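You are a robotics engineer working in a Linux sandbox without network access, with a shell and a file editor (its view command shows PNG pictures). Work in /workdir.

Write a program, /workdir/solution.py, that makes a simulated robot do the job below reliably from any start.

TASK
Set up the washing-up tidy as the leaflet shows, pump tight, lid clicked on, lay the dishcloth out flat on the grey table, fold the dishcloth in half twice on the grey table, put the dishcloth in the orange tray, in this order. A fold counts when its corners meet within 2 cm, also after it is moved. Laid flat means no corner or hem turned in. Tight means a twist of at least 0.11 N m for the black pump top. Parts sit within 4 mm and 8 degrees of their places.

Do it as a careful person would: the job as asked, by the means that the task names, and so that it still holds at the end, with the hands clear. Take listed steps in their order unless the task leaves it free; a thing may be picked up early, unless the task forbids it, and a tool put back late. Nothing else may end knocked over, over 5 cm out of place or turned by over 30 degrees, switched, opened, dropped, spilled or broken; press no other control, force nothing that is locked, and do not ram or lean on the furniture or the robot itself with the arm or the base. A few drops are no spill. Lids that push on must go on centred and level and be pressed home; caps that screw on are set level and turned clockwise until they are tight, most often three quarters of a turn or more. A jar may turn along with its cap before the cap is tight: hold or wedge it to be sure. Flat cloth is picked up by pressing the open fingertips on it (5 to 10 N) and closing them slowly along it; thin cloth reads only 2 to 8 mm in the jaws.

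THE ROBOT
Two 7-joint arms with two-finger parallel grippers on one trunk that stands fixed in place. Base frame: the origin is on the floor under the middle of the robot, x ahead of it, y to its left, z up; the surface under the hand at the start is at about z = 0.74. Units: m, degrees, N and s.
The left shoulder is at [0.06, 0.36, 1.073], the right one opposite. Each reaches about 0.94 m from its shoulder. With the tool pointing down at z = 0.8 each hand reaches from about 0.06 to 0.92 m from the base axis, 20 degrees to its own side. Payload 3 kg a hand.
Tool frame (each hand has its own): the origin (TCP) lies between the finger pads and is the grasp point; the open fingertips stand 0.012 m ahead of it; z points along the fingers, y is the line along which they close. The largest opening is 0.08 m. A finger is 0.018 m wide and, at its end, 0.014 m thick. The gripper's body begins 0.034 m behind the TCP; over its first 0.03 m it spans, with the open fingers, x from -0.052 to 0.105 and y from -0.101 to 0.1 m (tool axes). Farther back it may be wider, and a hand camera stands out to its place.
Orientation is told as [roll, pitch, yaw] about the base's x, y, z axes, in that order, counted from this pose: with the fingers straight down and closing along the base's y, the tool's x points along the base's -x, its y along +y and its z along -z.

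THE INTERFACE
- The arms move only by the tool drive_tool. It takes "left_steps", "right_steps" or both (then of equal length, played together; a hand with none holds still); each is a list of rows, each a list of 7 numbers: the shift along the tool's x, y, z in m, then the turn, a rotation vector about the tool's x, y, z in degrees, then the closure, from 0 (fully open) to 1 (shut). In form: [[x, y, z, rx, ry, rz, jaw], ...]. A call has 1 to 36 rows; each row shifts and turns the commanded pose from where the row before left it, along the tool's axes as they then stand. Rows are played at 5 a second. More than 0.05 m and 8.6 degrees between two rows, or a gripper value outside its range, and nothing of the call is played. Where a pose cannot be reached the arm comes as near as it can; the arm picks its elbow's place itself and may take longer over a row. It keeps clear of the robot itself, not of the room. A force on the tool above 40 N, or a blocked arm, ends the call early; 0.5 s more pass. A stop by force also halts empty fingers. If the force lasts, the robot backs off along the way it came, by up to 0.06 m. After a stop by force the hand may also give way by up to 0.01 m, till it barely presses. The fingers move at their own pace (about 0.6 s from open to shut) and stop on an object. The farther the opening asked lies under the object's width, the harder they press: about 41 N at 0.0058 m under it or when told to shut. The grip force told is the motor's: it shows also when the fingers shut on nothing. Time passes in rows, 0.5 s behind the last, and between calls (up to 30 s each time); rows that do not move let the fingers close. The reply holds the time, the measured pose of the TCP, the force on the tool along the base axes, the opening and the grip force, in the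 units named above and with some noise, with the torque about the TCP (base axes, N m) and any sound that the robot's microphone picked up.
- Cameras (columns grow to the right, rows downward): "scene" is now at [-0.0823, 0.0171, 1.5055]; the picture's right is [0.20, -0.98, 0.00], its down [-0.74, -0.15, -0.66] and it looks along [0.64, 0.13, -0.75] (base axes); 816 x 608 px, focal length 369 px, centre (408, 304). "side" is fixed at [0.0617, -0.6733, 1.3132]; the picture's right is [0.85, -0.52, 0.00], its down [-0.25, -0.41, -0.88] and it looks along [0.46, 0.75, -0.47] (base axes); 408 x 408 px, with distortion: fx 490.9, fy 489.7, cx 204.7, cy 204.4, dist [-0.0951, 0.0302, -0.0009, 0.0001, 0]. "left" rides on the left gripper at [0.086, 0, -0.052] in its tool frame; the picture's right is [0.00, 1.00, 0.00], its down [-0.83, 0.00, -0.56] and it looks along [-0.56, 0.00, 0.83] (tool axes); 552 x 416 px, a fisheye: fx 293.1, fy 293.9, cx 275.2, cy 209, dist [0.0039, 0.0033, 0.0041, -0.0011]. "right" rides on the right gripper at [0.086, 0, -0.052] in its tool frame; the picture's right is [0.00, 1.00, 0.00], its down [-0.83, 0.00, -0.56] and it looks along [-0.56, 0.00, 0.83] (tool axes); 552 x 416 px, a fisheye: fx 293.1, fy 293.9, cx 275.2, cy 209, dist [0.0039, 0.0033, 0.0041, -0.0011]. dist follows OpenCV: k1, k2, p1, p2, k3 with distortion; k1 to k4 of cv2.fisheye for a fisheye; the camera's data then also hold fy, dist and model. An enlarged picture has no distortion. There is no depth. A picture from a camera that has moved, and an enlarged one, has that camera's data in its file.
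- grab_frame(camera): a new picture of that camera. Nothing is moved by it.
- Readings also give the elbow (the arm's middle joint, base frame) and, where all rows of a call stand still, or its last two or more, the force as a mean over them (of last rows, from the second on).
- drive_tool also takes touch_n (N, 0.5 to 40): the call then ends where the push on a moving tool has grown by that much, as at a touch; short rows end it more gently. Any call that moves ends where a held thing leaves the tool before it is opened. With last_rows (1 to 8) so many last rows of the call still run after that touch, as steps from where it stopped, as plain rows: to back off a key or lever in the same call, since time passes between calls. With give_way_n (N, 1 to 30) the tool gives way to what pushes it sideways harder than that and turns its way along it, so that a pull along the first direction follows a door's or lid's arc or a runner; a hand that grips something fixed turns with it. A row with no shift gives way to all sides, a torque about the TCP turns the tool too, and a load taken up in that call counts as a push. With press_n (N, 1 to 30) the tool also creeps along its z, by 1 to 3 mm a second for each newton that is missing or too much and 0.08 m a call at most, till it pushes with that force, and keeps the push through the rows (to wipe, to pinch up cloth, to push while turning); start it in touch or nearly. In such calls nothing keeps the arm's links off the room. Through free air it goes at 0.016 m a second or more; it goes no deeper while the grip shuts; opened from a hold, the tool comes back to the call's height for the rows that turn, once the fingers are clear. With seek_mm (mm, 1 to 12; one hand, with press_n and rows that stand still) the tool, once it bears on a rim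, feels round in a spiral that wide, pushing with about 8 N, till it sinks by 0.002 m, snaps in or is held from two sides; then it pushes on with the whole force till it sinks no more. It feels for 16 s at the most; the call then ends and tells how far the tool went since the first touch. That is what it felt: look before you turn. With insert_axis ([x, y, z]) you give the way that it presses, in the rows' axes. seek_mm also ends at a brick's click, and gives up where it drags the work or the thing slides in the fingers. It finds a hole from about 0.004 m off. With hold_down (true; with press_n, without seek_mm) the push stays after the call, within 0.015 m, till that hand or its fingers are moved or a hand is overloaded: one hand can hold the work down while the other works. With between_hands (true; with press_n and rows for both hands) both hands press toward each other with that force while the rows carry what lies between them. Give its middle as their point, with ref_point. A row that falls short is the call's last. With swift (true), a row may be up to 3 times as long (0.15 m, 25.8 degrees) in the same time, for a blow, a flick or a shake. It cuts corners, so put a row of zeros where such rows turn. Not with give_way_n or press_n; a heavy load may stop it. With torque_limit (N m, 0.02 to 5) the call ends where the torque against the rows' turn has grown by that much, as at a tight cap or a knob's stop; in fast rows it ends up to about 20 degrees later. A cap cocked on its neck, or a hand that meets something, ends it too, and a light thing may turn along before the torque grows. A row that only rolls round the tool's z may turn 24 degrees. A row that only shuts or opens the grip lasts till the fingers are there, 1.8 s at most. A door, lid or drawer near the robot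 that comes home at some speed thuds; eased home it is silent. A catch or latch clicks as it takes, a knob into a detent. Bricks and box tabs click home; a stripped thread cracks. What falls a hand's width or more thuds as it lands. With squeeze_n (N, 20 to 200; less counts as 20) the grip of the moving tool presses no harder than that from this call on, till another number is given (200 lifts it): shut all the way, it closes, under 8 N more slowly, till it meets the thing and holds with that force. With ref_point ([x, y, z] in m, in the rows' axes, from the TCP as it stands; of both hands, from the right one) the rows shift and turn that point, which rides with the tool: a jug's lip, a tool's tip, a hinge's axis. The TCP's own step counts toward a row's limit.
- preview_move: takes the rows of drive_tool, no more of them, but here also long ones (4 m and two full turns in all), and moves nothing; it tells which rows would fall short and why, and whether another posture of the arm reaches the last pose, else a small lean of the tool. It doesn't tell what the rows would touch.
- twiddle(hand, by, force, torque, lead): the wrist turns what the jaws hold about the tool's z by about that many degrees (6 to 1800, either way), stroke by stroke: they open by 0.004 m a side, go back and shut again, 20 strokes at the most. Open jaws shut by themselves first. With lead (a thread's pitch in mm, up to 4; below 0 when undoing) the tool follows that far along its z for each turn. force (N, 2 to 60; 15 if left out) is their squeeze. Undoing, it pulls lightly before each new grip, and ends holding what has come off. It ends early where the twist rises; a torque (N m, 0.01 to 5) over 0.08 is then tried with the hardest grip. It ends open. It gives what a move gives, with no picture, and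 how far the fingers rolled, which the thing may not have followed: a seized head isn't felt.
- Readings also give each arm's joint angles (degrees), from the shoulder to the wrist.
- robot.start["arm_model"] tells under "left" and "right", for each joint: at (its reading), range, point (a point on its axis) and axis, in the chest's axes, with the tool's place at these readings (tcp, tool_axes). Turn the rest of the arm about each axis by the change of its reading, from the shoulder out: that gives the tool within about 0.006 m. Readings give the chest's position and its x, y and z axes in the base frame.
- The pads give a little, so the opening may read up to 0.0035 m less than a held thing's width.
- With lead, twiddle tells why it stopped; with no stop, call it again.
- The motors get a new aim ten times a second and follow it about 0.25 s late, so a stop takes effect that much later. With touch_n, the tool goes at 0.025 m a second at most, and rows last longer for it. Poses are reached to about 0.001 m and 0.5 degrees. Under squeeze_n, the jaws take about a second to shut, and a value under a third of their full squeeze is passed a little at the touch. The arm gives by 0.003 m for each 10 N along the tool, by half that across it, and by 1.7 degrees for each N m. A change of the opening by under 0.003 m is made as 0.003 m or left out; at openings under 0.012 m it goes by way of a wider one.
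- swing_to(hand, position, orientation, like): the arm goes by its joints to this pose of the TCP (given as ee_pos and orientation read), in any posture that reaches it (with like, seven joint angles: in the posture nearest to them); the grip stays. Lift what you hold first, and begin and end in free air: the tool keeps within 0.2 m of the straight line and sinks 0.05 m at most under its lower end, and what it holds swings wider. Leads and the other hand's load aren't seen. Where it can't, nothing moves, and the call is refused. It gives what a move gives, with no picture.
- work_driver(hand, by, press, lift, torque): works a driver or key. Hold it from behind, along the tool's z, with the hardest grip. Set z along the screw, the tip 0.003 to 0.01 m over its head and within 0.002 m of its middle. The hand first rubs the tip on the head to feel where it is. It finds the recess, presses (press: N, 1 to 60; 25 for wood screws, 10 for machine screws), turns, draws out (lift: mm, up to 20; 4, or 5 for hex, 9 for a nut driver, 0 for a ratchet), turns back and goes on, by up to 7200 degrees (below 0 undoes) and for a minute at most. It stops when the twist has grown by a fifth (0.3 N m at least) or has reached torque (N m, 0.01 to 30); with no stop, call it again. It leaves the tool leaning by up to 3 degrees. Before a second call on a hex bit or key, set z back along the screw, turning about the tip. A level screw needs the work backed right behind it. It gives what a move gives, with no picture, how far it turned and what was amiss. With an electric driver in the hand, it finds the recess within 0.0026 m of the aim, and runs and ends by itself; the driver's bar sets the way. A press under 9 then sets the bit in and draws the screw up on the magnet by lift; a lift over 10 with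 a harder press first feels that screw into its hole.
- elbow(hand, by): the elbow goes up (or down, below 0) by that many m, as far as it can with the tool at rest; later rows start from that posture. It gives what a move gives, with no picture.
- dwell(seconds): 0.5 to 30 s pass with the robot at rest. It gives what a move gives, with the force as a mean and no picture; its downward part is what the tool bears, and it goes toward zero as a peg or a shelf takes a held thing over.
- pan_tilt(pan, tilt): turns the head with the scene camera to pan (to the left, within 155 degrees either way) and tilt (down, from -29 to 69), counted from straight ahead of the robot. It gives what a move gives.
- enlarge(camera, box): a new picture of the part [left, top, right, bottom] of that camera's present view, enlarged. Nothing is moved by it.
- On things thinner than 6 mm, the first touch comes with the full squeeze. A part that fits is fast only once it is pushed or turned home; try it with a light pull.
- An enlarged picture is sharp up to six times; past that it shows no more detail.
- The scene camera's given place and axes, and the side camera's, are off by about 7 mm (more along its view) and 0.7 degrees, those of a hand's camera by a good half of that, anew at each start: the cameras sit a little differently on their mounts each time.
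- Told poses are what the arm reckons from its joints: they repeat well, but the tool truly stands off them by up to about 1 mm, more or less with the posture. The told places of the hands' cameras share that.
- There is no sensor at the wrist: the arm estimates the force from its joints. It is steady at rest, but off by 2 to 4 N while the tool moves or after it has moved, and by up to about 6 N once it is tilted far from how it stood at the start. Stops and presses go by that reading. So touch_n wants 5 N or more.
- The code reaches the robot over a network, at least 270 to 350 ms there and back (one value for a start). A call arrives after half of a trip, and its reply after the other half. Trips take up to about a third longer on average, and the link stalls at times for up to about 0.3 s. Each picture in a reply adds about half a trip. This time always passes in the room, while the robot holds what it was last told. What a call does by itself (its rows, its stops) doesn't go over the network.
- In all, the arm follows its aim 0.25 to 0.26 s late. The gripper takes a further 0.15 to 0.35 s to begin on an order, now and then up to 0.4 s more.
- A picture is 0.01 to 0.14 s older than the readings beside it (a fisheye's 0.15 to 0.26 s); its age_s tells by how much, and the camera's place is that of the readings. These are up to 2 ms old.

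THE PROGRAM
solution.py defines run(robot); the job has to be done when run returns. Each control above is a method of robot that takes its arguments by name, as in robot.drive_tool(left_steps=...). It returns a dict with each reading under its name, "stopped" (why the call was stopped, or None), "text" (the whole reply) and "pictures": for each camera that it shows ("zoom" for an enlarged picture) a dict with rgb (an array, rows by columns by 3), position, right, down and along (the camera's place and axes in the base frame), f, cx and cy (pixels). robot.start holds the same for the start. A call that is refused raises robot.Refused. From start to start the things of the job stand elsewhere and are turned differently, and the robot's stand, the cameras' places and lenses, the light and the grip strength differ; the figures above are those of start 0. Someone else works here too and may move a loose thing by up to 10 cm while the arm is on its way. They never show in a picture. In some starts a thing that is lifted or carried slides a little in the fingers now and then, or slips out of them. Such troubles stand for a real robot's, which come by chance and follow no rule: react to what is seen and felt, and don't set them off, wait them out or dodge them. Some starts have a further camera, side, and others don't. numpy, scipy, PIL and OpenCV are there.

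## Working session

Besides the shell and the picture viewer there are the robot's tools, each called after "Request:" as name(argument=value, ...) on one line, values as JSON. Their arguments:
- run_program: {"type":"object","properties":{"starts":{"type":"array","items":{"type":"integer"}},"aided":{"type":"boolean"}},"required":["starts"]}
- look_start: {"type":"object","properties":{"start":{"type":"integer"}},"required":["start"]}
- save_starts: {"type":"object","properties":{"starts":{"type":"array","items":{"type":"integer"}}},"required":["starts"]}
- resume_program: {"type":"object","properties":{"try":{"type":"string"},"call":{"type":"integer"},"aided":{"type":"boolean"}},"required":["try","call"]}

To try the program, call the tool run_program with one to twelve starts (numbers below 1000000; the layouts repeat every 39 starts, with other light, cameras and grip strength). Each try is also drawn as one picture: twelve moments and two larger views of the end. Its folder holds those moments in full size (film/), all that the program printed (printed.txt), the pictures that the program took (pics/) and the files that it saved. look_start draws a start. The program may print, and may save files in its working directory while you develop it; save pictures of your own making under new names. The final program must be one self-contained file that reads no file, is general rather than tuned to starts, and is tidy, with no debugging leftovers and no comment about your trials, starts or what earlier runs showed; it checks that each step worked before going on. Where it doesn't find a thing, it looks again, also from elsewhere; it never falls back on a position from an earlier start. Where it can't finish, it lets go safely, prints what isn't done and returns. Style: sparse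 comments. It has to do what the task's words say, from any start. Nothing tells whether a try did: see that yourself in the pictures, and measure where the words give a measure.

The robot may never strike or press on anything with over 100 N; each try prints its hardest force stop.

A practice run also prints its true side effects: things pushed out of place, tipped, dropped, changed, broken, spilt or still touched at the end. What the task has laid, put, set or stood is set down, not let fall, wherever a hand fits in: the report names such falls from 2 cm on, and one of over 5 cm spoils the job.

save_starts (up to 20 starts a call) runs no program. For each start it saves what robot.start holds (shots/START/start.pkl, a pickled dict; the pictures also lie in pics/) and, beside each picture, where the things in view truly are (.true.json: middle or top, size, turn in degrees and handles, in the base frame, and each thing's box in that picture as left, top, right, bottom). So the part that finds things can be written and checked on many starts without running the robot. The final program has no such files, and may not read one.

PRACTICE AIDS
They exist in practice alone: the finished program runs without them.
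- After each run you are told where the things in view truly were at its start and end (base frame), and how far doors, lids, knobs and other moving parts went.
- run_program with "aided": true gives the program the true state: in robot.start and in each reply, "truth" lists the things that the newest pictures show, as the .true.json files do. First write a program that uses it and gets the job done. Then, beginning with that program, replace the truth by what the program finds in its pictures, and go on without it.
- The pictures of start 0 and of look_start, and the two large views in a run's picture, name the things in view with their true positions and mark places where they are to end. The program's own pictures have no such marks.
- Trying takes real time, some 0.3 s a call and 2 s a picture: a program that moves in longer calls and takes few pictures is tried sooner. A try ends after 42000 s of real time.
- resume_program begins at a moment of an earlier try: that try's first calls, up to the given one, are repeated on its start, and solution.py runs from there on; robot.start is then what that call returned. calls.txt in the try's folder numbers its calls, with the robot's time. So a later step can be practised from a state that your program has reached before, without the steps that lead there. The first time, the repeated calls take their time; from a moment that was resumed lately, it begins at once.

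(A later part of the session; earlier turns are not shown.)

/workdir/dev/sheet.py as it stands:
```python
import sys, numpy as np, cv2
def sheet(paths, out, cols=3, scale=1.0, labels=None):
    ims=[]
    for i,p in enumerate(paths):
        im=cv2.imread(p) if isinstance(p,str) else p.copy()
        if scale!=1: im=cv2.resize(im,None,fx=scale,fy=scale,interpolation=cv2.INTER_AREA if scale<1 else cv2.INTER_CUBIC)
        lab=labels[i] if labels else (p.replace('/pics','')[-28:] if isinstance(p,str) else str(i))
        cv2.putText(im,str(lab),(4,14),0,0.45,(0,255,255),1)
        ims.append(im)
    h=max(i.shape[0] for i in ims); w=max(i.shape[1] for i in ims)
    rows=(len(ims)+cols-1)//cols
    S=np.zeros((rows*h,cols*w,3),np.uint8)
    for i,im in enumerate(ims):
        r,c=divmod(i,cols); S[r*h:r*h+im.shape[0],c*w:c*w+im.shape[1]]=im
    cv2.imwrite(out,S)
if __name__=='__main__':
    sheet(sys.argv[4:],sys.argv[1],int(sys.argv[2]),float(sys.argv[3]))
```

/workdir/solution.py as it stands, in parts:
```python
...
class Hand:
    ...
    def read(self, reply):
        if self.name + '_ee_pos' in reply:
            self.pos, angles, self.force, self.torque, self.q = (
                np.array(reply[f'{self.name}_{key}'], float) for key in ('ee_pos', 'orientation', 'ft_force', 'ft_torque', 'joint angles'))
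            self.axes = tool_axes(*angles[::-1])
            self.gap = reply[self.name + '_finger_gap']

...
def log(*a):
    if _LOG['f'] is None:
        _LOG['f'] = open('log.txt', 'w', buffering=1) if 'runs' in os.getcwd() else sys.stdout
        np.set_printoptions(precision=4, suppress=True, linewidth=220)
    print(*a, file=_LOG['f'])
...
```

```bash
cd /workdir; for s in 11 9 0 10 12 15 16 19 14 7 4 13; do echo "== $s"; grep -h 'RESULT\|HELD\|CHOSEN\|SPAN\|TROUBLE\|TOO' runs/015_start$s/log.txt | sed -e "s/[(),']//g" | cut -c1-175; done
```

```text
== 11
RESULT pass 0 0.29 [0.153 0.051 0.081 0.222] [ 0. 20.  0.  0.]
CHOSEN [3 bis 2 cross]
   HELD [l 0.0023 r 0.0078]
   SPAN 0.214 edge 0.271 away
RESULT pass 1 0.57 [0.297 0.195 0.087 0.272] [0. 0. 0. 2.]
CHOSEN [3 bis 2 cross]
   HELD [l 0.0023 r 0.0072]
   SPAN 0.224 edge 0.281 away
RESULT pass 2 0.76 [0.333 0.255 0.176 0.275] [0. 0. 2. 1.]
CHOSEN [0 cross 1 bis]
   HELD [l 0.0025 r 0.0022]
   SPAN 0.217 edge 0.274 toward
RESULT pass 3 0.98 [0.332 0.272 0.33  0.272] [10.  0.  2.  3.]
   HELD [r 0.0027 l 0.0021]
RESULT fold1 0 0.058 0 110 [0.061 0.045 0.045 0.061] 0.47 0.756
   HELD [r 0.0051 l 0.0068]
RESULT fold2 0 0.058 8 0 0.021 0 180 0.066 [[16.0 34.0] [-9.0 3.0] [-25.0 -17.0] [17.0 -20.0]] 0.23 0.765
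   HELD [l 0.0069]
RESULT moved 0 0.025 0.058 0.059 [[16.0 32.0] [-4.0 -3.0] [-26.0 -8.0] [13.0 -21.0]] 0.22 0.77
== 9
RESULT pass 0 0.28 [0.154 0.066 0.048 0.224] [ 0.  8.  0. 10.]
CHOSEN [3 bis 2 cross]
   HELD [l 0.0024 r 0.0024]
   SPAN 0.218 edge 0.275 away
RESULT pass 1 0.79 [0.331 0.217 0.142 0.272] [0. 0. 0. 0.]
CHOSEN [3 hem1 0 hem1]
   HELD [l 0.0028 r 0.0053]
   SPAN 0.310 edge 0.346 toward
RESULT pass 2 0.96 [0.328 0.263 0.325 0.256] [0. 4. 0. 1.]
CHOSEN [2 hem1 1 hem1]
   HELD [l 0.0049 r 0.0032]
   SPAN 0.301 edge 0.337 away
RESULT pass 3 0.89 [0.334 0.266 0.327 0.203] [ 0.  1. 12.  3.]
CHOSEN [3 hem1 0 hem1]
   HELD [l 0.0032 r 0.0028]
   SPAN 0.324 edge 0.360 toward
RESULT pass 4 0.97 [0.326 0.261 0.33  0.235] [0. 6. 0. 0.]
   HELD [l 0.0032 r 0.0024]
RESULT fold1 1 0.058 0 -70 [0.04  0.018 0.018 0.04 ] 0.53 0.758
   HELD [l 0.0101 r 0.0042]
RESULT fold2 1 0.058 8 0 0.024 0.007 180 0.118 [[-42.0 -55.0] [59.0 -29.0] [5.0 53.0] [-23.0 32.0]] 0.29 0.784
   HELD [r 0.0024]
RESULT moved 1 0.025 0.058 0.134 [[-30.0 10.0] [70.0 32.0] [-7.0 8.0] [-34.0 -51.0]] 0.22 0.809
== 0
RESULT pass 0 0.28 [0.136 0.072 0.082 0.212] [0. 7. 0. 0.]
CHOSEN [3 hem1 2 hem1]
   HELD [l 0.0074 r 0.0037]
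   SPAN 0.236 edge 0.272 away
RESULT pass 1 0.68 [0.328 0.155 0.205 0.268] [0. 6. 0. 4.]
CHOSEN [3 hem1 0 hem1]
   HELD [l 0.0023 r 0.003]
   SPAN 0.312 edge 0.348 toward
RESULT pass 2 0.94 [0.323 0.265 0.327 0.256] [0. 0. 0. 1.]
CHOSEN [2 hem2 1 hem2]
   HELD [l 0.0037 r 0.0039]
   SPAN 0.321 edge 0.357 away
RESULT pass 3 0.74 [0.326 0.206 0.329 0.203] [3. 0. 1. 3.]
CHOSEN [3 hem1 0 hem1]
   HELD [l 0.0025 r 0.0025]
   SPAN 0.311 edge 0.347 toward
RESULT pass 4 0.93 [0.332 0.217 0.337 0.272] [0. 0. 2. 3.]
   HELD [l 0.0023 r 0.0067]
RESULT fold1 2 0.044 0.0035 -70 [0.019 0.075 0.075 0.019] 0.47 0.764
   HELD [l 0.0094 r 0.0037]
RESULT fold2 2 0.058 8 25 0.034 0 180 0.057 [[-1.0 -14.0] [14.0 -28.0] [10.0 29.0] [-21.0 12.0]] 0.28 0.777
   HELD [l 0.0021]
RESULT moved 2 0.012 0.044 0.033 [[6.0 -21.0] [-7.0 7.0] [1.0 11.0] [0.0 2.0]] 0.25 0.782
== 10
RESULT pass 0 0.3 [0.094 0.089 0.068 0.154] [ 0. 32.  0. 10.]
CHOSEN [None hem1 1 hem1]
   HELD [l 0.0035 r 0.0]
RESULT pass 0 0.36 [0.119 0.11  0.078 0.186] [0. 0. 0. 8.]
CHOSEN [None cross 2 cross]
   HELD [l 0.0023 r 0.0023]
   SPAN 0.206 edge 0.266 away
RESULT pass 1 0.89 [0.26  0.275 0.316 0.248] [0. 0. 7. 2.]
CHOSEN [0 cross 1 bis]
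   HELD [l 0.0027 r 0.0023]
   SPAN 0.222 edge 0.279 toward
RESULT pass 2 0.98 [0.323 0.271 0.332 0.252] [11.  0.  7. 16.]
   HELD [r 0.0023 l 0.0027]
RESULT fold1 3 0.044 0.0035 110 [0.034 0.01  0.01  0.034] 0.51 0.759
   HELD [r 0.0047 l 0.0035]
RESULT fold2 3 0.068 8 0 0.021 0 180 0.041 [[20.0 6.0] [1.0 0.0] [-7.0 -10.0] [-14.0 5.0]] 0.27 0.766
   HELD [l 0.0027]
RESULT moved 3 0.012 0.044 0.042 [[22.0 3.0] [5.0 8.0] [-14.0 -19.0] [-11.0 10.0]] 0.27 0.773
== 12
RESULT pass 0 0.2 [0.096 0.091 0.031 0.178] [ 0. 24. 19.  4.]
CHOSEN [3 bis 2 cross]
   HELD [l 0.0027 r 0.0034]
   SPAN 0.214 edge 0.271 away
RESULT pass 1 0.55 [0.29  0.205 0.094 0.237] [0. 0. 4. 7.]
CHOSEN [3 bis 0 cross]
   HELD [l 0.0027 r 0.0084]
   SPAN 0.265 edge 0.322 toward
RESULT pass 2 0.82 [0.31  0.274 0.328 0.198] [ 2.  7.  7. 16.]
CHOSEN [2 hem1 1 hem1]
   HELD [l 0.0027 r 0.003]
   SPAN 0.315 edge 0.351 away
RESULT pass 3 0.93 [0.322 0.259 0.327 0.253] [3. 9. 8. 7.]
CHOSEN [3 hem1 0 hem1]
   HELD [l 0.008 r 0.0068]
   SPAN 0.296 edge 0.332 toward
RESULT pass 4 0.89 [0.315 0.255 0.328 0.225] [ 2. 10.  9.  4.]
   HELD [l 0.0027 r 0.0027]
RESULT fold1 4 0.058 0.0035 110 [0.036 0.034 0.034 0.036] 0.49 0.764
   HELD [r 0.0049 l 0.0038]
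RESULT fold2 4 0.068 8 0 0.024 0.007 0 0.037 [[-12.0 -7.0] [-1.0 -6.0] [-12.0 9.0] [23.0 3.0]] 0.24 0.773
   HELD [r 0.0061]
RESULT moved 4 0.03 0.076 0.047 [[-2.0 -12.0] [-3.0 -2.0] [-21.0 9.0] [25.0 3.0]] 0.24 0.781
== 15
RESULT pass 0 0.34 [0.171 0.074 0.124 0.238] [ 0. 17.  0.  0.]
CHOSEN [3 bis 2 cross]
   HELD [l 0.0024 r 0.0036]
   SPAN 0.224 edge 0.281 away
RESULT pass 1 0.91 [0.33  0.274 0.278 0.271] [2. 0. 7. 0.]
CHOSEN [0 hem2 1 hem2]
   HELD [l 0.003 r 0.003]
   SPAN 0.240 edge 0.276 toward
RESULT pass 2 0.79 [0.27  0.273 0.255 0.273] [11.  1.  8.  0.]
CHOSEN [3 hem2 2 hem2]
   HELD [l 0.0027 r 0.003]
   SPAN 0.247 edge 0.283 away
RESULT pass 3 0.75 [0.214 0.272 0.238 0.277] [6. 0. 0. 0.]
CHOSEN [0 cross 1 bis]
   HELD [l 0.0027 r 0.0021]
   SPAN 0.227 edge 0.284 toward
RESULT pass 4 0.97 [0.28  0.272 0.331 0.254] [8. 0. 5. 0.]
   HELD [r 0.0027 l 0.0021]
RESULT fold1 5 0.058 0.0035 110 [0.022 0.032 0.032 0.022] 0.46 0.756
   HELD [r 0.0045 l 0.0039]
RESULT fold2 5 0.068 8 25 0.034 0 0 0.055 [[-6.0 6.0] [-5.0 -18.0] [-21.0 3.0] [31.0 9.0]] 0.25 0.773
   HELD [l 0.0081]
RESULT moved 5 0.03 0.076 0.040 [[-2.0 -7.0] [0.0 -15.0] [-15.0 8.0] [15.0 13.0]] 0.24 0.776
== 16
RESULT pass 0 0.32 [0.158 0.077 0.103 0.237] [0. 9. 0. 0.]
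CHOSEN [3 hem1 2 hem1]
   HELD [l 0.0024 r 0.0024]
   SPAN 0.239 edge 0.275 away
RESULT pass 1 0.95 [0.329 0.272 0.301 0.272] [0. 0. 0. 0.]
CHOSEN [0 cross 1 bis]
   HELD [l 0.0027 r 0.0024]
   SPAN 0.220 edge 0.277 toward
RESULT pass 2 0.92 [0.272 0.27  0.299 0.269] [8. 0. 0. 0.]
CHOSEN [1 bis 2 cross]
   HELD [l 0.0024 r 0.0024]
   SPAN 0.271 edge 0.328 toward
RESULT pass 3 0.99 [0.325 0.269 0.335 0.275] [8. 0. 0. 0.]
   HELD [r 0.003 l 0.003]
RESULT fold1 6 0.058 0 70 [0.008 0.011 0.011 0.008] 0.5 0.759
   HELD [r 0.0111 l 0.0039]
RESULT fold2 6 0.078 8 0 0.021 0 0 0.046 [[-7.0 25.0] [-5.0 1.0] [-4.0 -21.0] [14.0 -4.0]] 0.28 0.765
   HELD [r 0.0036]
RESULT moved 6 0.025 0.058 0.067 [[-7.0 6.0] [-3.0 -11.0] [-12.0 -25.0] [22.0 31.0]] 0.25 0.775
== 19
RESULT pass 0 0.29 [0.097 0.074 0.104 0.14 ] [ 0. 30.  0. 15.]
CHOSEN [None hem1 None hem1]
   HELD [l 0.0025 r 0.005]
   SPAN 0.298 edge 0.334 toward
RESULT pass 1 0.41 [0.284 0.219 0.198 0.253] [ 2. 26.  1. 20.]
CHOSEN [3 hem1 0 hem1]
   HELD [l 0.0031 r 0.0099]
   SPAN 0.266 edge 0.302 away
RESULT pass 2 0.64 [0.268 0.27  0.137 0.249] [0. 0. 1. 2.]
CHOSEN [1 hem1 0 hem1]
   HELD [l 0.0025 r 0.0031]
   SPAN 0.248 edge 0.284 toward
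RESULT pass 3 0.93 [0.32  0.258 0.293 0.264] [ 0.  0.  6. 11.]
CHOSEN [2 hem1 3 hem1]
   HELD [l 0.0034 r 0.0028]
   SPAN 0.251 edge 0.287 away
RESULT pass 4 0.9 [0.28  0.267 0.312 0.261] [ 0. 11. 10.  0.]
   HELD [r 0.0031 l 0.0028]
RESULT fold1 7 0.058 0 110 [0.009 0.021 0.021 0.009] 0.51 0.758
   HELD [r 0.0068 l 0.0065]
RESULT fold2 7 0.078 8 0 0.024 0.007 0 0.061 [[-4.0 -0.0] [-21.0 24.0] [27.0 -13.0] [-0.0 -9.0]] 0.23 0.77
   HELD [l 0.0047]
RESULT moved 7 0.025 0.058 0.075 [[0.0 -18.0] [-24.0 -6.0] [17.0 49.0] [7.0 -25.0]] 0.22 0.783
== 14
RESULT pass 0 0.29 [0.168 0.063 0.066 0.227] [ 0. 12.  0.  0.]
CHOSEN [3 bis 2 cross]
   HELD [l 0.0026 r 0.0078]
   SPAN 0.215 edge 0.272 away
RESULT pass 1 0.56 [0.328 0.087 0.22  0.271] [0. 0. 0. 0.]
CHOSEN [3 bis 0 cross]
   HELD [l 0.0023 r 0.0034]
   SPAN 0.278 edge 0.335 toward
RESULT pass 2 0.99 [0.334 0.273 0.329 0.275] [6. 3. 0. 4.]
   HELD [l 0.0023 r 0.0022]
RESULT fold1 8 0.044 0.0035 -70 [0.011 0.007 0.007 0.011] 0.51 0.755
   HELD [l 0.0047 r 0.0075]
RESULT fold2 8 0.078 8 25 0.034 0 0 0.041 [[-10.0 -2.0] [-9.0 -13.0] [26.0 9.0] [-8.0 6.0]] 0.27 0.769
   HELD [l 0.0036]
RESULT moved 8 0.012 0.044 0.043 [[-11.0 -1.0] [-8.0 -8.0] [29.0 11.0] [-11.0 -2.0]] 0.26 0.771
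== 7
RESULT pass 0 0.26 [0.116 0.055 0.046 0.171] [ 0. 18.  0.  0.]
CHOSEN [3 bis 2 cross]
   HELD [l 0.0032 r 0.0077]
   SPAN 0.208 edge 0.265 away
RESULT pass 1 0.52 [0.178 0.167 0.082 0.238] [ 1. 22.  0.  0.]
CHOSEN [3 bis 2 cross]
   HELD [l 0.0029 r 0.002]
   SPAN 0.224 edge 0.281 away
RESULT pass 2 0.95 [0.314 0.269 0.309 0.233] [ 0. 17.  0.  0.]
CHOSEN [0 cross 1 bis]
   HELD [l 0.0023 r 0.002]
   SPAN 0.232 edge 0.289 toward
RESULT pass 3 0.98 [0.32  0.265 0.328 0.241] [ 7. 21.  0.  0.]
   HELD [r 0.0025 l 0.0022]
RESULT fold1 9 0.044 0.0035 110 [0.036 0.009 0.009 0.036] 0.51 0.76
   HELD [r 0.0036 l 0.0034]
RESULT fold2 9 0.058 5 0 0.021 0 180 0.049 [[16.0 1.0] [5.0 1.0] [-29.0 -17.0] [8.0 14.0]] 0.28 0.765
   HELD [l 0.0031]
RESULT moved 9 0.012 0.044 0.035 [[15.0 0.0] [8.0 0.0] [-17.0 -11.0] [-6.0 11.0]] 0.27 0.771
== 4
RESULT pass 0 0.42 [0.138 0.191 0.079 0.249] [ 0. 21.  0.  0.]
CHOSEN [2 hem1 0 hem1]
TROUBLE there is no free way for the left arm
== 13
RESULT pass 0 0.2 [0.135 0.067 0.067 0.205] [ 0. 11.  6. 13.]
CHOSEN [3 hem1 2 hem1]
   HELD [l 0.0038 r 0.0078]
   SPAN 0.214 edge 0.250 away
RESULT pass 1 0.32 [0.215 0.116 0.128 0.224] [0. 0. 0. 0.]
CHOSEN [3 hem1 2 hem1]
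   HELD [l 0.0038 r 0.0069]
   SPAN 0.222 edge 0.258 away
RESULT pass 2 0.37 [0.302 0.105 0.122 0.232] [0. 0. 1. 0.]
CHOSEN [3 hem1 2 hem1]
   HELD [l 0.0025 r 0.0069]
   SPAN 0.213 edge 0.249 away
RESULT pass 3 0.33 [0.296 0.1   0.142 0.237] [0. 0. 2. 1.]
CHOSEN [3 hem1 2 hem1]
   HELD [l 0.0025 r 0.0059]
   SPAN 0.212 edge 0.248 away
RESULT pass 4 0.34 [0.272 0.104 0.144 0.229] [0. 0. 0. 0.]
```

```bash
cd /workdir; python3 dev/sheet.py dev/v/a.png 7 0.55 runs/015_start11/top0[1-7].png runs/015_start16/top0[1-7].png runs/015_start14/top0[1-6].png runs/015_start13/top01.png runs/015_start7/top0[1-7].png runs/015_start10/top0[1-7].png; ls runs/015_start11 runs/015_start11/pics | head -60 | tr '\n' ' '
```

```text
runs/015_start11: calls.txt film film.png log.txt pics printed.txt rec.pkl solution.py top01.png top02.png top03.png top04.png top05.png top06.png top07.png  runs/015_start11/pics: 000_left.json 000_left.png 000_right.json 000_right.png 000_scene.json 000_scene.png 000_side.json 000_side.png 003_scene.json 003_scene.png 016_zoom.json 016_zoom.png 031_zoom.json 031_zoom.png 034_left.json 034_left.png 035_right.json 035_right.png 042_left.json 042_left.png 043_right.json 043_right.png 048_zoom.json 048_zoom.png 062_zoom.json 062_zoom.png 065_left.json 065_left.png 066_right.json 066_right.png 070_left.json 070_left.png 071_right.json 071_right.png 076_zoom.json 076_zoom.png 088_zoom.json 088_zoom.png 091_left.json 091_left.png 092_right.json 092_right.png 
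```

View /workdir/dev/v/a.png

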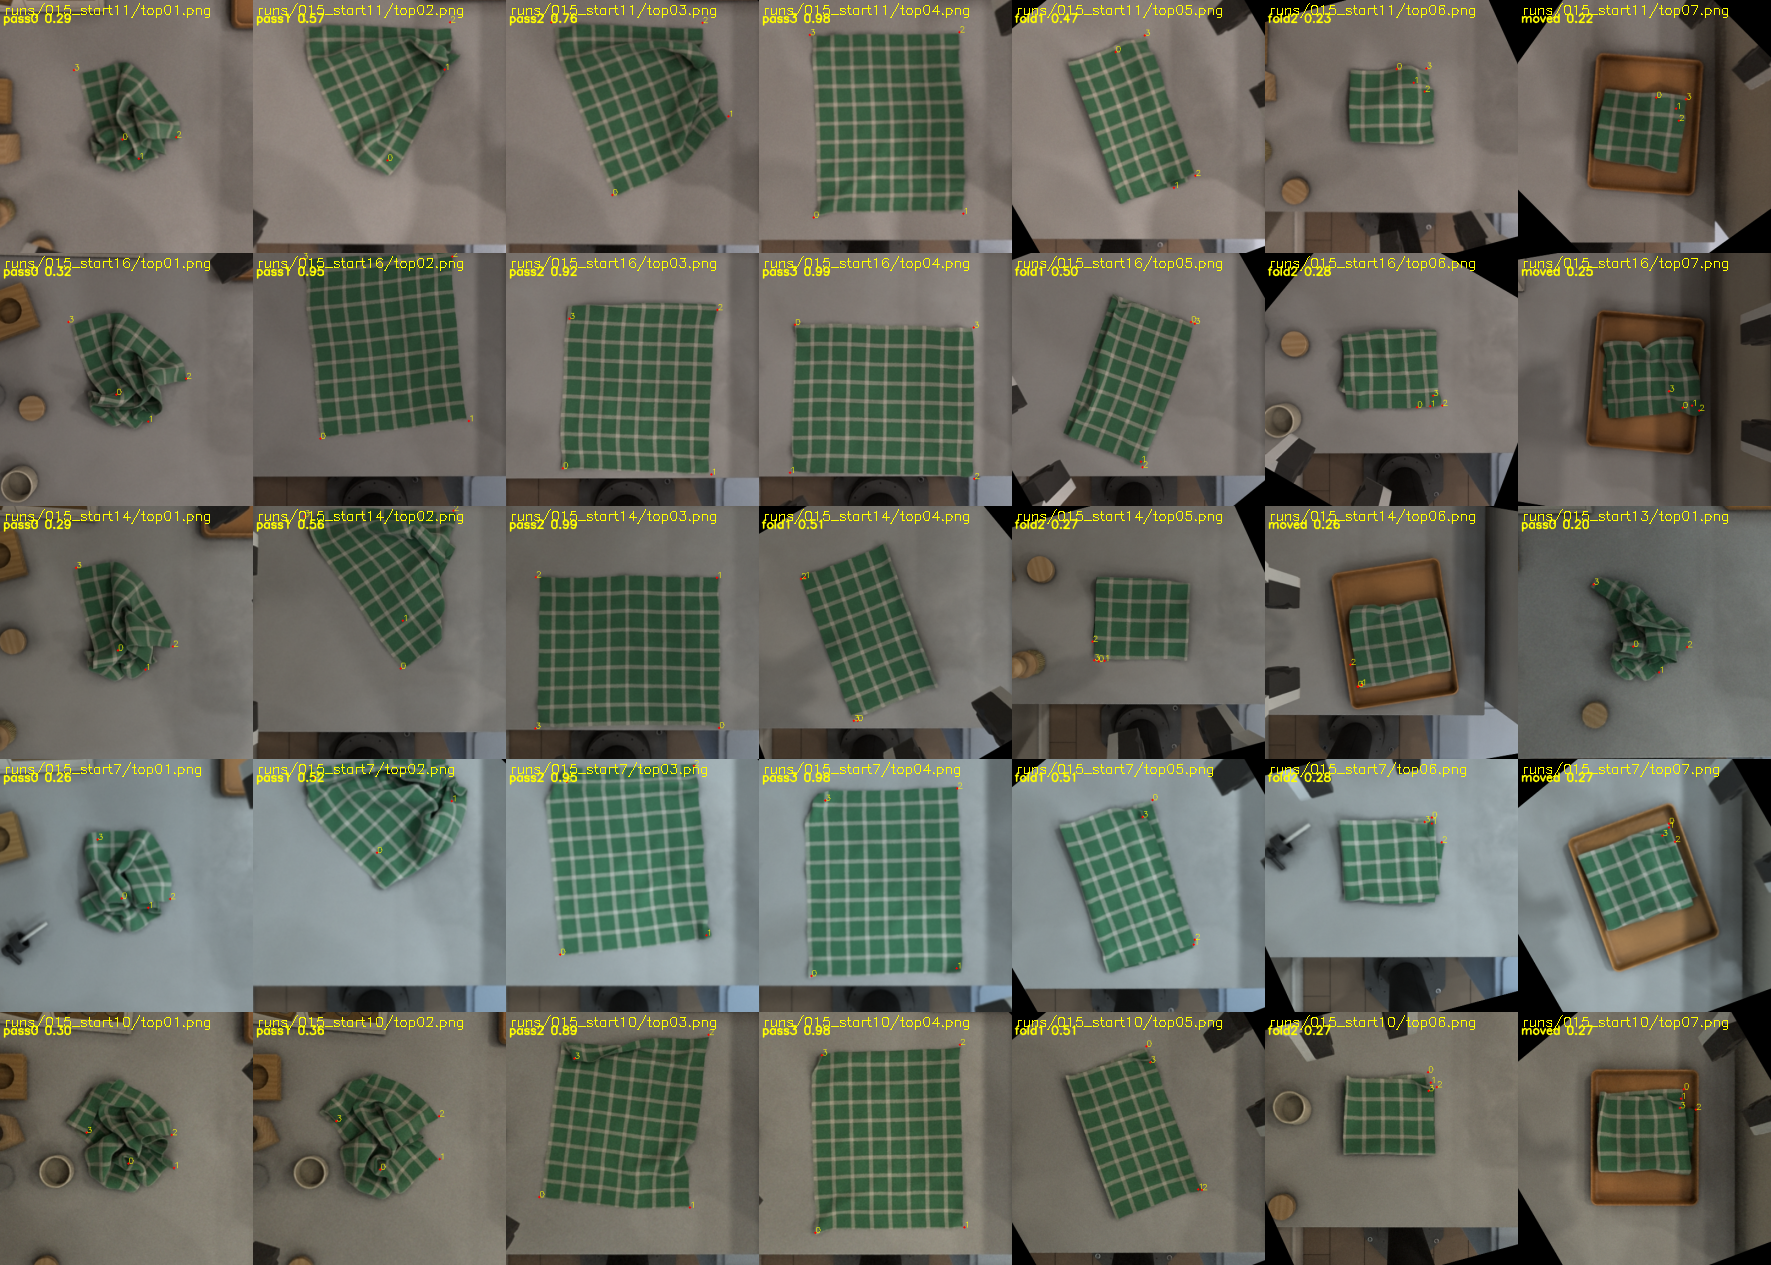

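```bash
cd /workdir; ls -l --time-style=full-iso runs/015_start19/log.txt runs/015_start19/solution.py runs/015_start19/film.png runs/015_start14/log.txt| cut -c25-; for s in 11 14 16; do echo "== $s"; python3 - <<E
import re
L=open('runs/015_start$s/log.txt').read().split('\n')
i=max(k for k,l in enumerate(L) if l.startswith('RESULT pass'))
for l in L[i:]:
    if l.startswith('CLOTH') or 'pinch' in l or 'HELD' in l: print(re.sub(r"\{.*",'',l).replace(',','')[:170])
E
done
```

```text
   20628 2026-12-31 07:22:48.813660557 +0000 runs/015_start14/log.txt
 1204646 1970-01-01 00:00:00.000000000 +0000 runs/015_start19/film.png
   33843 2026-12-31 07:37:03.877622157 +0000 runs/015_start19/log.txt
   62469 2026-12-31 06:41:04.995354134 +0000 runs/015_start19/solution.py
== 11
   pinch right [ 0.513 -0.191  0.74 ] dir 180 [-90.   0.   0.   0.] yaw 90 [ 14.  11.   2. 143.  -0.  26. -74.]
   pinch left [0.5114 0.0359 0.74  ] dir 180 [90.  0.  0.  0.] yaw -90 [ -5.  23.  36. 130. -24.  34. -40.]
   HELD [('r' 0.0027) ('l' 0.0021)]
CLOTH hang [[0.658 -0.076 0.744] [0.412 -0.192 0.749] [0.428 -0.213 0.765] [0.68 -0.111 0.761]] 0.09 0.916 
CLOTH laid [[0.64 -0.028 0.741] [0.393 -0.135 0.742] [0.415 -0.173 0.742] [0.67 -0.081 0.741]] 0.44 0.765 
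CLOTH fold1 [[0.64 -0.028 0.741] [0.393 -0.134 0.743] [0.415 -0.173 0.742] [0.67 -0.081 0.741]] 0.47 0.756 
   pinch right [ 0.5366 -0.1153  0.74  ] dir 200 [-90.   0. -15. -15.] yaw 110 [-11.  22.  31. 131.   8.  31. -99.]
   pinch left [ 0.4997 -0.0123  0.74  ] dir 200 [90.  0.  0.  0.] yaw -70 [ 37.  20.   1. 129.  -1.  32. -31.]
   HELD [('r' 0.0051) ('l' 0.0068)]
CLOTH hang [[0.591 0.009 0.763] [0.59 -0.007 0.75] [0.562 -0.045 0.767] [0.613 -0.045 0.771]] 0.11 0.899 
CLOTH laid [[0.556 0.011 0.752] [0.534 -0.02 0.743] [0.518 -0.039 0.741] [0.558 -0.043 0.741]] 0.19 0.773 
CLOTH fold2 [[0.555 0.011 0.749] [0.53 -0.02 0.742] [0.514 -0.04 0.741] [0.556 -0.043 0.741]] 0.23 0.765 
   pinch left [0.4464 0.0222 0.74  ] dir 1 [-90.   0.   0.   0.] yaw -89 [ 39.  16.   2. 135.  -1.  29. -48.]
   HELD [('l' 0.0069)]
CLOTH hang [[0.624 -0.267 0.788] [0.597 -0.291 0.79] [0.571 -0.275 0.792] [0.622 -0.315 0.802]] 0.1 0.904 
CLOTH laid [[0.569 -0.25 0.761] [0.547 -0.281 0.746] [0.525 -0.285 0.745] [0.567 -0.301 0.757]] 0.19 0.793 
CLOTH moved [[0.565 -0.248 0.758] [0.545 -0.283 0.747] [0.523 -0.288 0.745] [0.562 -0.301 0.76]] 0.22 0.77 
== 14
   pinch right [ 0.4261 -0.0584  0.74  ] dir 269 [-90.   0.   0.   0.] yaw 179 [  38.    8.    5.  148.   -1.   24. -136.]
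   pinch left [ 0.6551 -0.0604  0.74  ] dir 269 [-90.   0.   0.   0.] yaw 179 [  13.   60.   32.   66.  -31.   63. -134.]
   HELD [('l' 0.0023) ('r' 0.0022)]
CLOTH hang [[0.409 -0.002 0.756] [0.665 0.08 0.755] [0.663 0.105 0.754] [0.407 0.008 0.757]] 0.07 0.923 
CLOTH laid [[0.412 -0.02 0.741] [0.672 0.077 0.741] [0.67 0.084 0.741] [0.412 -0.013 0.75]] 0.49 0.763 
CLOTH fold1 [[0.412 -0.019 0.741] [0.672 0.077 0.741] [0.67 0.084 0.741] [0.412 -0.012 0.749]] 0.51 0.755 
   pinch right [ 0.5965 -0.0928  0.74  ] dir 22 [90.  0.  0. 15.] yaw 112 [ 26.  27.  -3. 117.   2.  36. -90.]
   pinch left [0.5501 0.0247 0.74  ] dir 22 [-90.   0.   0.   0.] yaw -68 [ -0.  26.  32. 124. -24.  35. -20.]
   HELD [('l' 0.0047) ('r' 0.0075)]
CLOTH hang [[0.463 0.093 0.752] [0.465 0.086 0.754] [0.479 0.097 0.769] [0.454 0.1 0.757]] 0.07 0.893 
CLOTH laid [[0.474 0.091 0.741] [0.474 0.08 0.741] [0.512 0.104 0.743] [0.473 0.099 0.745]] 0.23 0.79 
CLOTH fold2 [[0.476 0.093 0.741] [0.477 0.082 0.741] [0.512 0.104 0.743] [0.478 0.101 0.746]] 0.27 0.769 
   pinch left [0.6149 0.0136 0.74  ] dir 178 [90.  0.  0.  0.] yaw -92 [ 31.  35.   1. 103.  -1.  43. -59.]
   HELD [('l' 0.0036)]
CLOTH hang [[0.406 -0.136 0.782] [0.408 -0.137 0.784] [0.464 -0.153 0.802] [0.398 -0.138 0.786]] 0.11 0.922 
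CLOTH laid [[0.442 -0.131 0.746] [0.446 -0.138 0.745] [0.484 -0.119 0.745] [0.441 -0.132 0.751]] 0.25 0.781 
CLOTH moved [[0.444 -0.13 0.746] [0.447 -0.137 0.745] [0.484 -0.118 0.745] [0.444 -0.131 0.752]] 0.26 0.771 
== 16
   pinch right [ 0.6498 -0.0188  0.74  ] dir 269 [-90.   0. -15. -15.] yaw 179 [   7.   58.   32.   66.  -20.   75. -143.]
   pinch left [ 0.4206 -0.0138  0.74  ] dir 269 [90.  0.  0.  0.] yaw -1 [ 46.  14.   3. 139.  -2.  28.  49.]
   HELD [('r' 0.003) ('l' 0.003)]
CLOTH hang [[0.67 -0.142 0.768] [0.417 -0.048 0.763] [0.406 -0.045 0.773] [0.661 -0.144 0.77]] 0.1 0.92 
CLOTH laid [[0.679 -0.115 0.741] [0.425 -0.025 0.745] [0.415 -0.029 0.741] [0.676 -0.123 0.741]] 0.45 0.767 
CLOTH fold1 [[0.677 -0.116 0.741] [0.423 -0.025 0.744] [0.413 -0.028 0.741] [0.674 -0.123 0.741]] 0.5 0.759 
   pinch right [ 0.5489 -0.0619  0.74  ] dir 159 [-90.   0.   0.   0.] yaw 69 [ 31.  20.  -2. 129.   1.  31. -40.]
   pinch left [0.5923 0.0499 0.74  ] dir 159 [90.  0.  0.  0.] yaw -111 [ -3.  33.  30. 113. -25.  41. -68.]
   HELD [('r' 0.0111) ('l' 0.0039)]
CLOTH hang [[0.463 0.022 0.741] [0.448 0.004 0.754] [0.456 -0.01 0.754] [0.454 0.011 0.753]] 0.07 0.892 
CLOTH laid [[0.479 0.026 0.741] [0.48 0.002 0.741] [0.48 -0.02 0.741] [0.499 -0.005 0.747]] 0.22 0.778 
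CLOTH fold2 [[0.478 0.023 0.741] [0.48 -0.001 0.741] [0.481 -0.023 0.741] [0.499 -0.006 0.747]] 0.28 0.765 
   pinch right [0.594  0.0744 0.74  ] dir -179 [ 90.   0. -15.   0.] yaw -89 [ 63.  42. -30.  99.  48.  43.  95.]
   HELD [('r' 0.0036)]
CLOTH hang [[0.605 -0.261 0.805] [0.554 -0.245 0.813] [0.545 -0.252 0.806] [0.628 -0.248 0.802]] 0.11 0.927 
CLOTH laid [[0.646 -0.256 0.745] [0.652 -0.273 0.746] [0.638 -0.286 0.759] [0.681 -0.228 0.745]] 0.21 0.804 
CLOTH moved [[0.649 -0.255 0.745] [0.653 -0.272 0.749] [0.644 -0.286 0.76] [0.678 -0.23 0.745]] 0.25 0.775 
```

```bash
cd /workdir; ls runs/015_start14/pics/*.png | xargs -n1 basename | tr '\n' ' '; echo;  ls runs/015_start11/pics/*.png | xargs -n1 basename | tr '\n' ' '; echo; ls runs/015_start16/pics/*.png | xargs -n1 basename | tr '\n' ' '; which gcc g++ cc clang; python3 -c "import numba" ; python3 -c "import mujoco"
```

```text
000_left.png 000_right.png 000_scene.png 000_side.png 003_scene.png 016_zoom.png 031_zoom.png 034_left.png 035_right.png 039_left.png 040_right.png 045_zoom.png 059_zoom.png 062_left.png 063_right.png 067_left.png 068_right.png 073_zoom.png 086_zoom.png 088_left.png 089_right.png 095_zoom.png 106_zoom.png 109_left.png 110_right.png 116_zoom.png 135_zoom.png 137_left.png 144_zoom.png 
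000_left.png 000_right.png 000_scene.png 000_side.png 003_scene.png 016_zoom.png 031_zoom.png 034_left.png 035_right.png 042_left.png 043_right.png 048_zoom.png 062_zoom.png 065_left.png 066_right.png 070_left.png 071_right.png 076_zoom.png 088_zoom.png 091_left.png 092_right.png 097_left.png 098_right.png 102_zoom.png 114_zoom.png 116_right.png 117_left.png 123_zoom.png 134_zoom.png 136_right.png 137_left.png 143_zoom.png 161_zoom.png 164_left.png 171_zoom.png 
000_left.png 000_right.png 000_scene.png 000_side.png 003_scene.png 015_zoom.png 030_zoom.png 033_left.png 034_right.png 038_left.png 039_right.png 044_zoom.png 059_zoom.png 062_left.png 063_right.png 068_left.png 069_right.png 074_zoom.png 091_zoom.png 093_left.png 094_right.png 098_left.png 099_right.png 106_zoom.png 117_zoom.png 119_right.png 120_left.png 126_zoom.png 137_zoom.png 139_right.png 140_left.png 146_zoom.png 164_zoom.png 166_right.png 174_zoom.png which: no gcc in (/usr/local/sbin:/usr/local/bin:/usr/sbin:/usr/bin:/sbin:/bin)
which: no g++ in (/usr/local/sbin:/usr/local/bin:/usr/sbin:/usr/bin:/sbin:/bin)
which: no cc in (/usr/local/sbin:/usr/local/bin:/usr/sbin:/usr/bin:/sbin:/bin)
which: no clang in (/usr/local/sbin:/usr/local/bin:/usr/sbin:/usr/bin:/sbin:/bin)
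Traceback (most recent call last):
  File "<string>", line 1, in <module>
    import numba
ModuleNotFoundError: No module named 'numba'
```

```bash
cd /workdir/runs; python3 ../dev/sheet.py ../dev/v/a.png 4 0.6 015_start11/pics/{114,134,161}_zoom.png 015_start11/pics/116_right.png 015_start14/pics/{086,106,135}_zoom.png 015_start14/pics/110_right.png 015_start16/pics/{117,137,164}_zoom.png 015_start16/pics/139_right.png; python3 -c "
import cv2; print(cv2.imread('/workdir/dev/v/a.png').shape)"
```

```text
(1095, 1960, 3)
```

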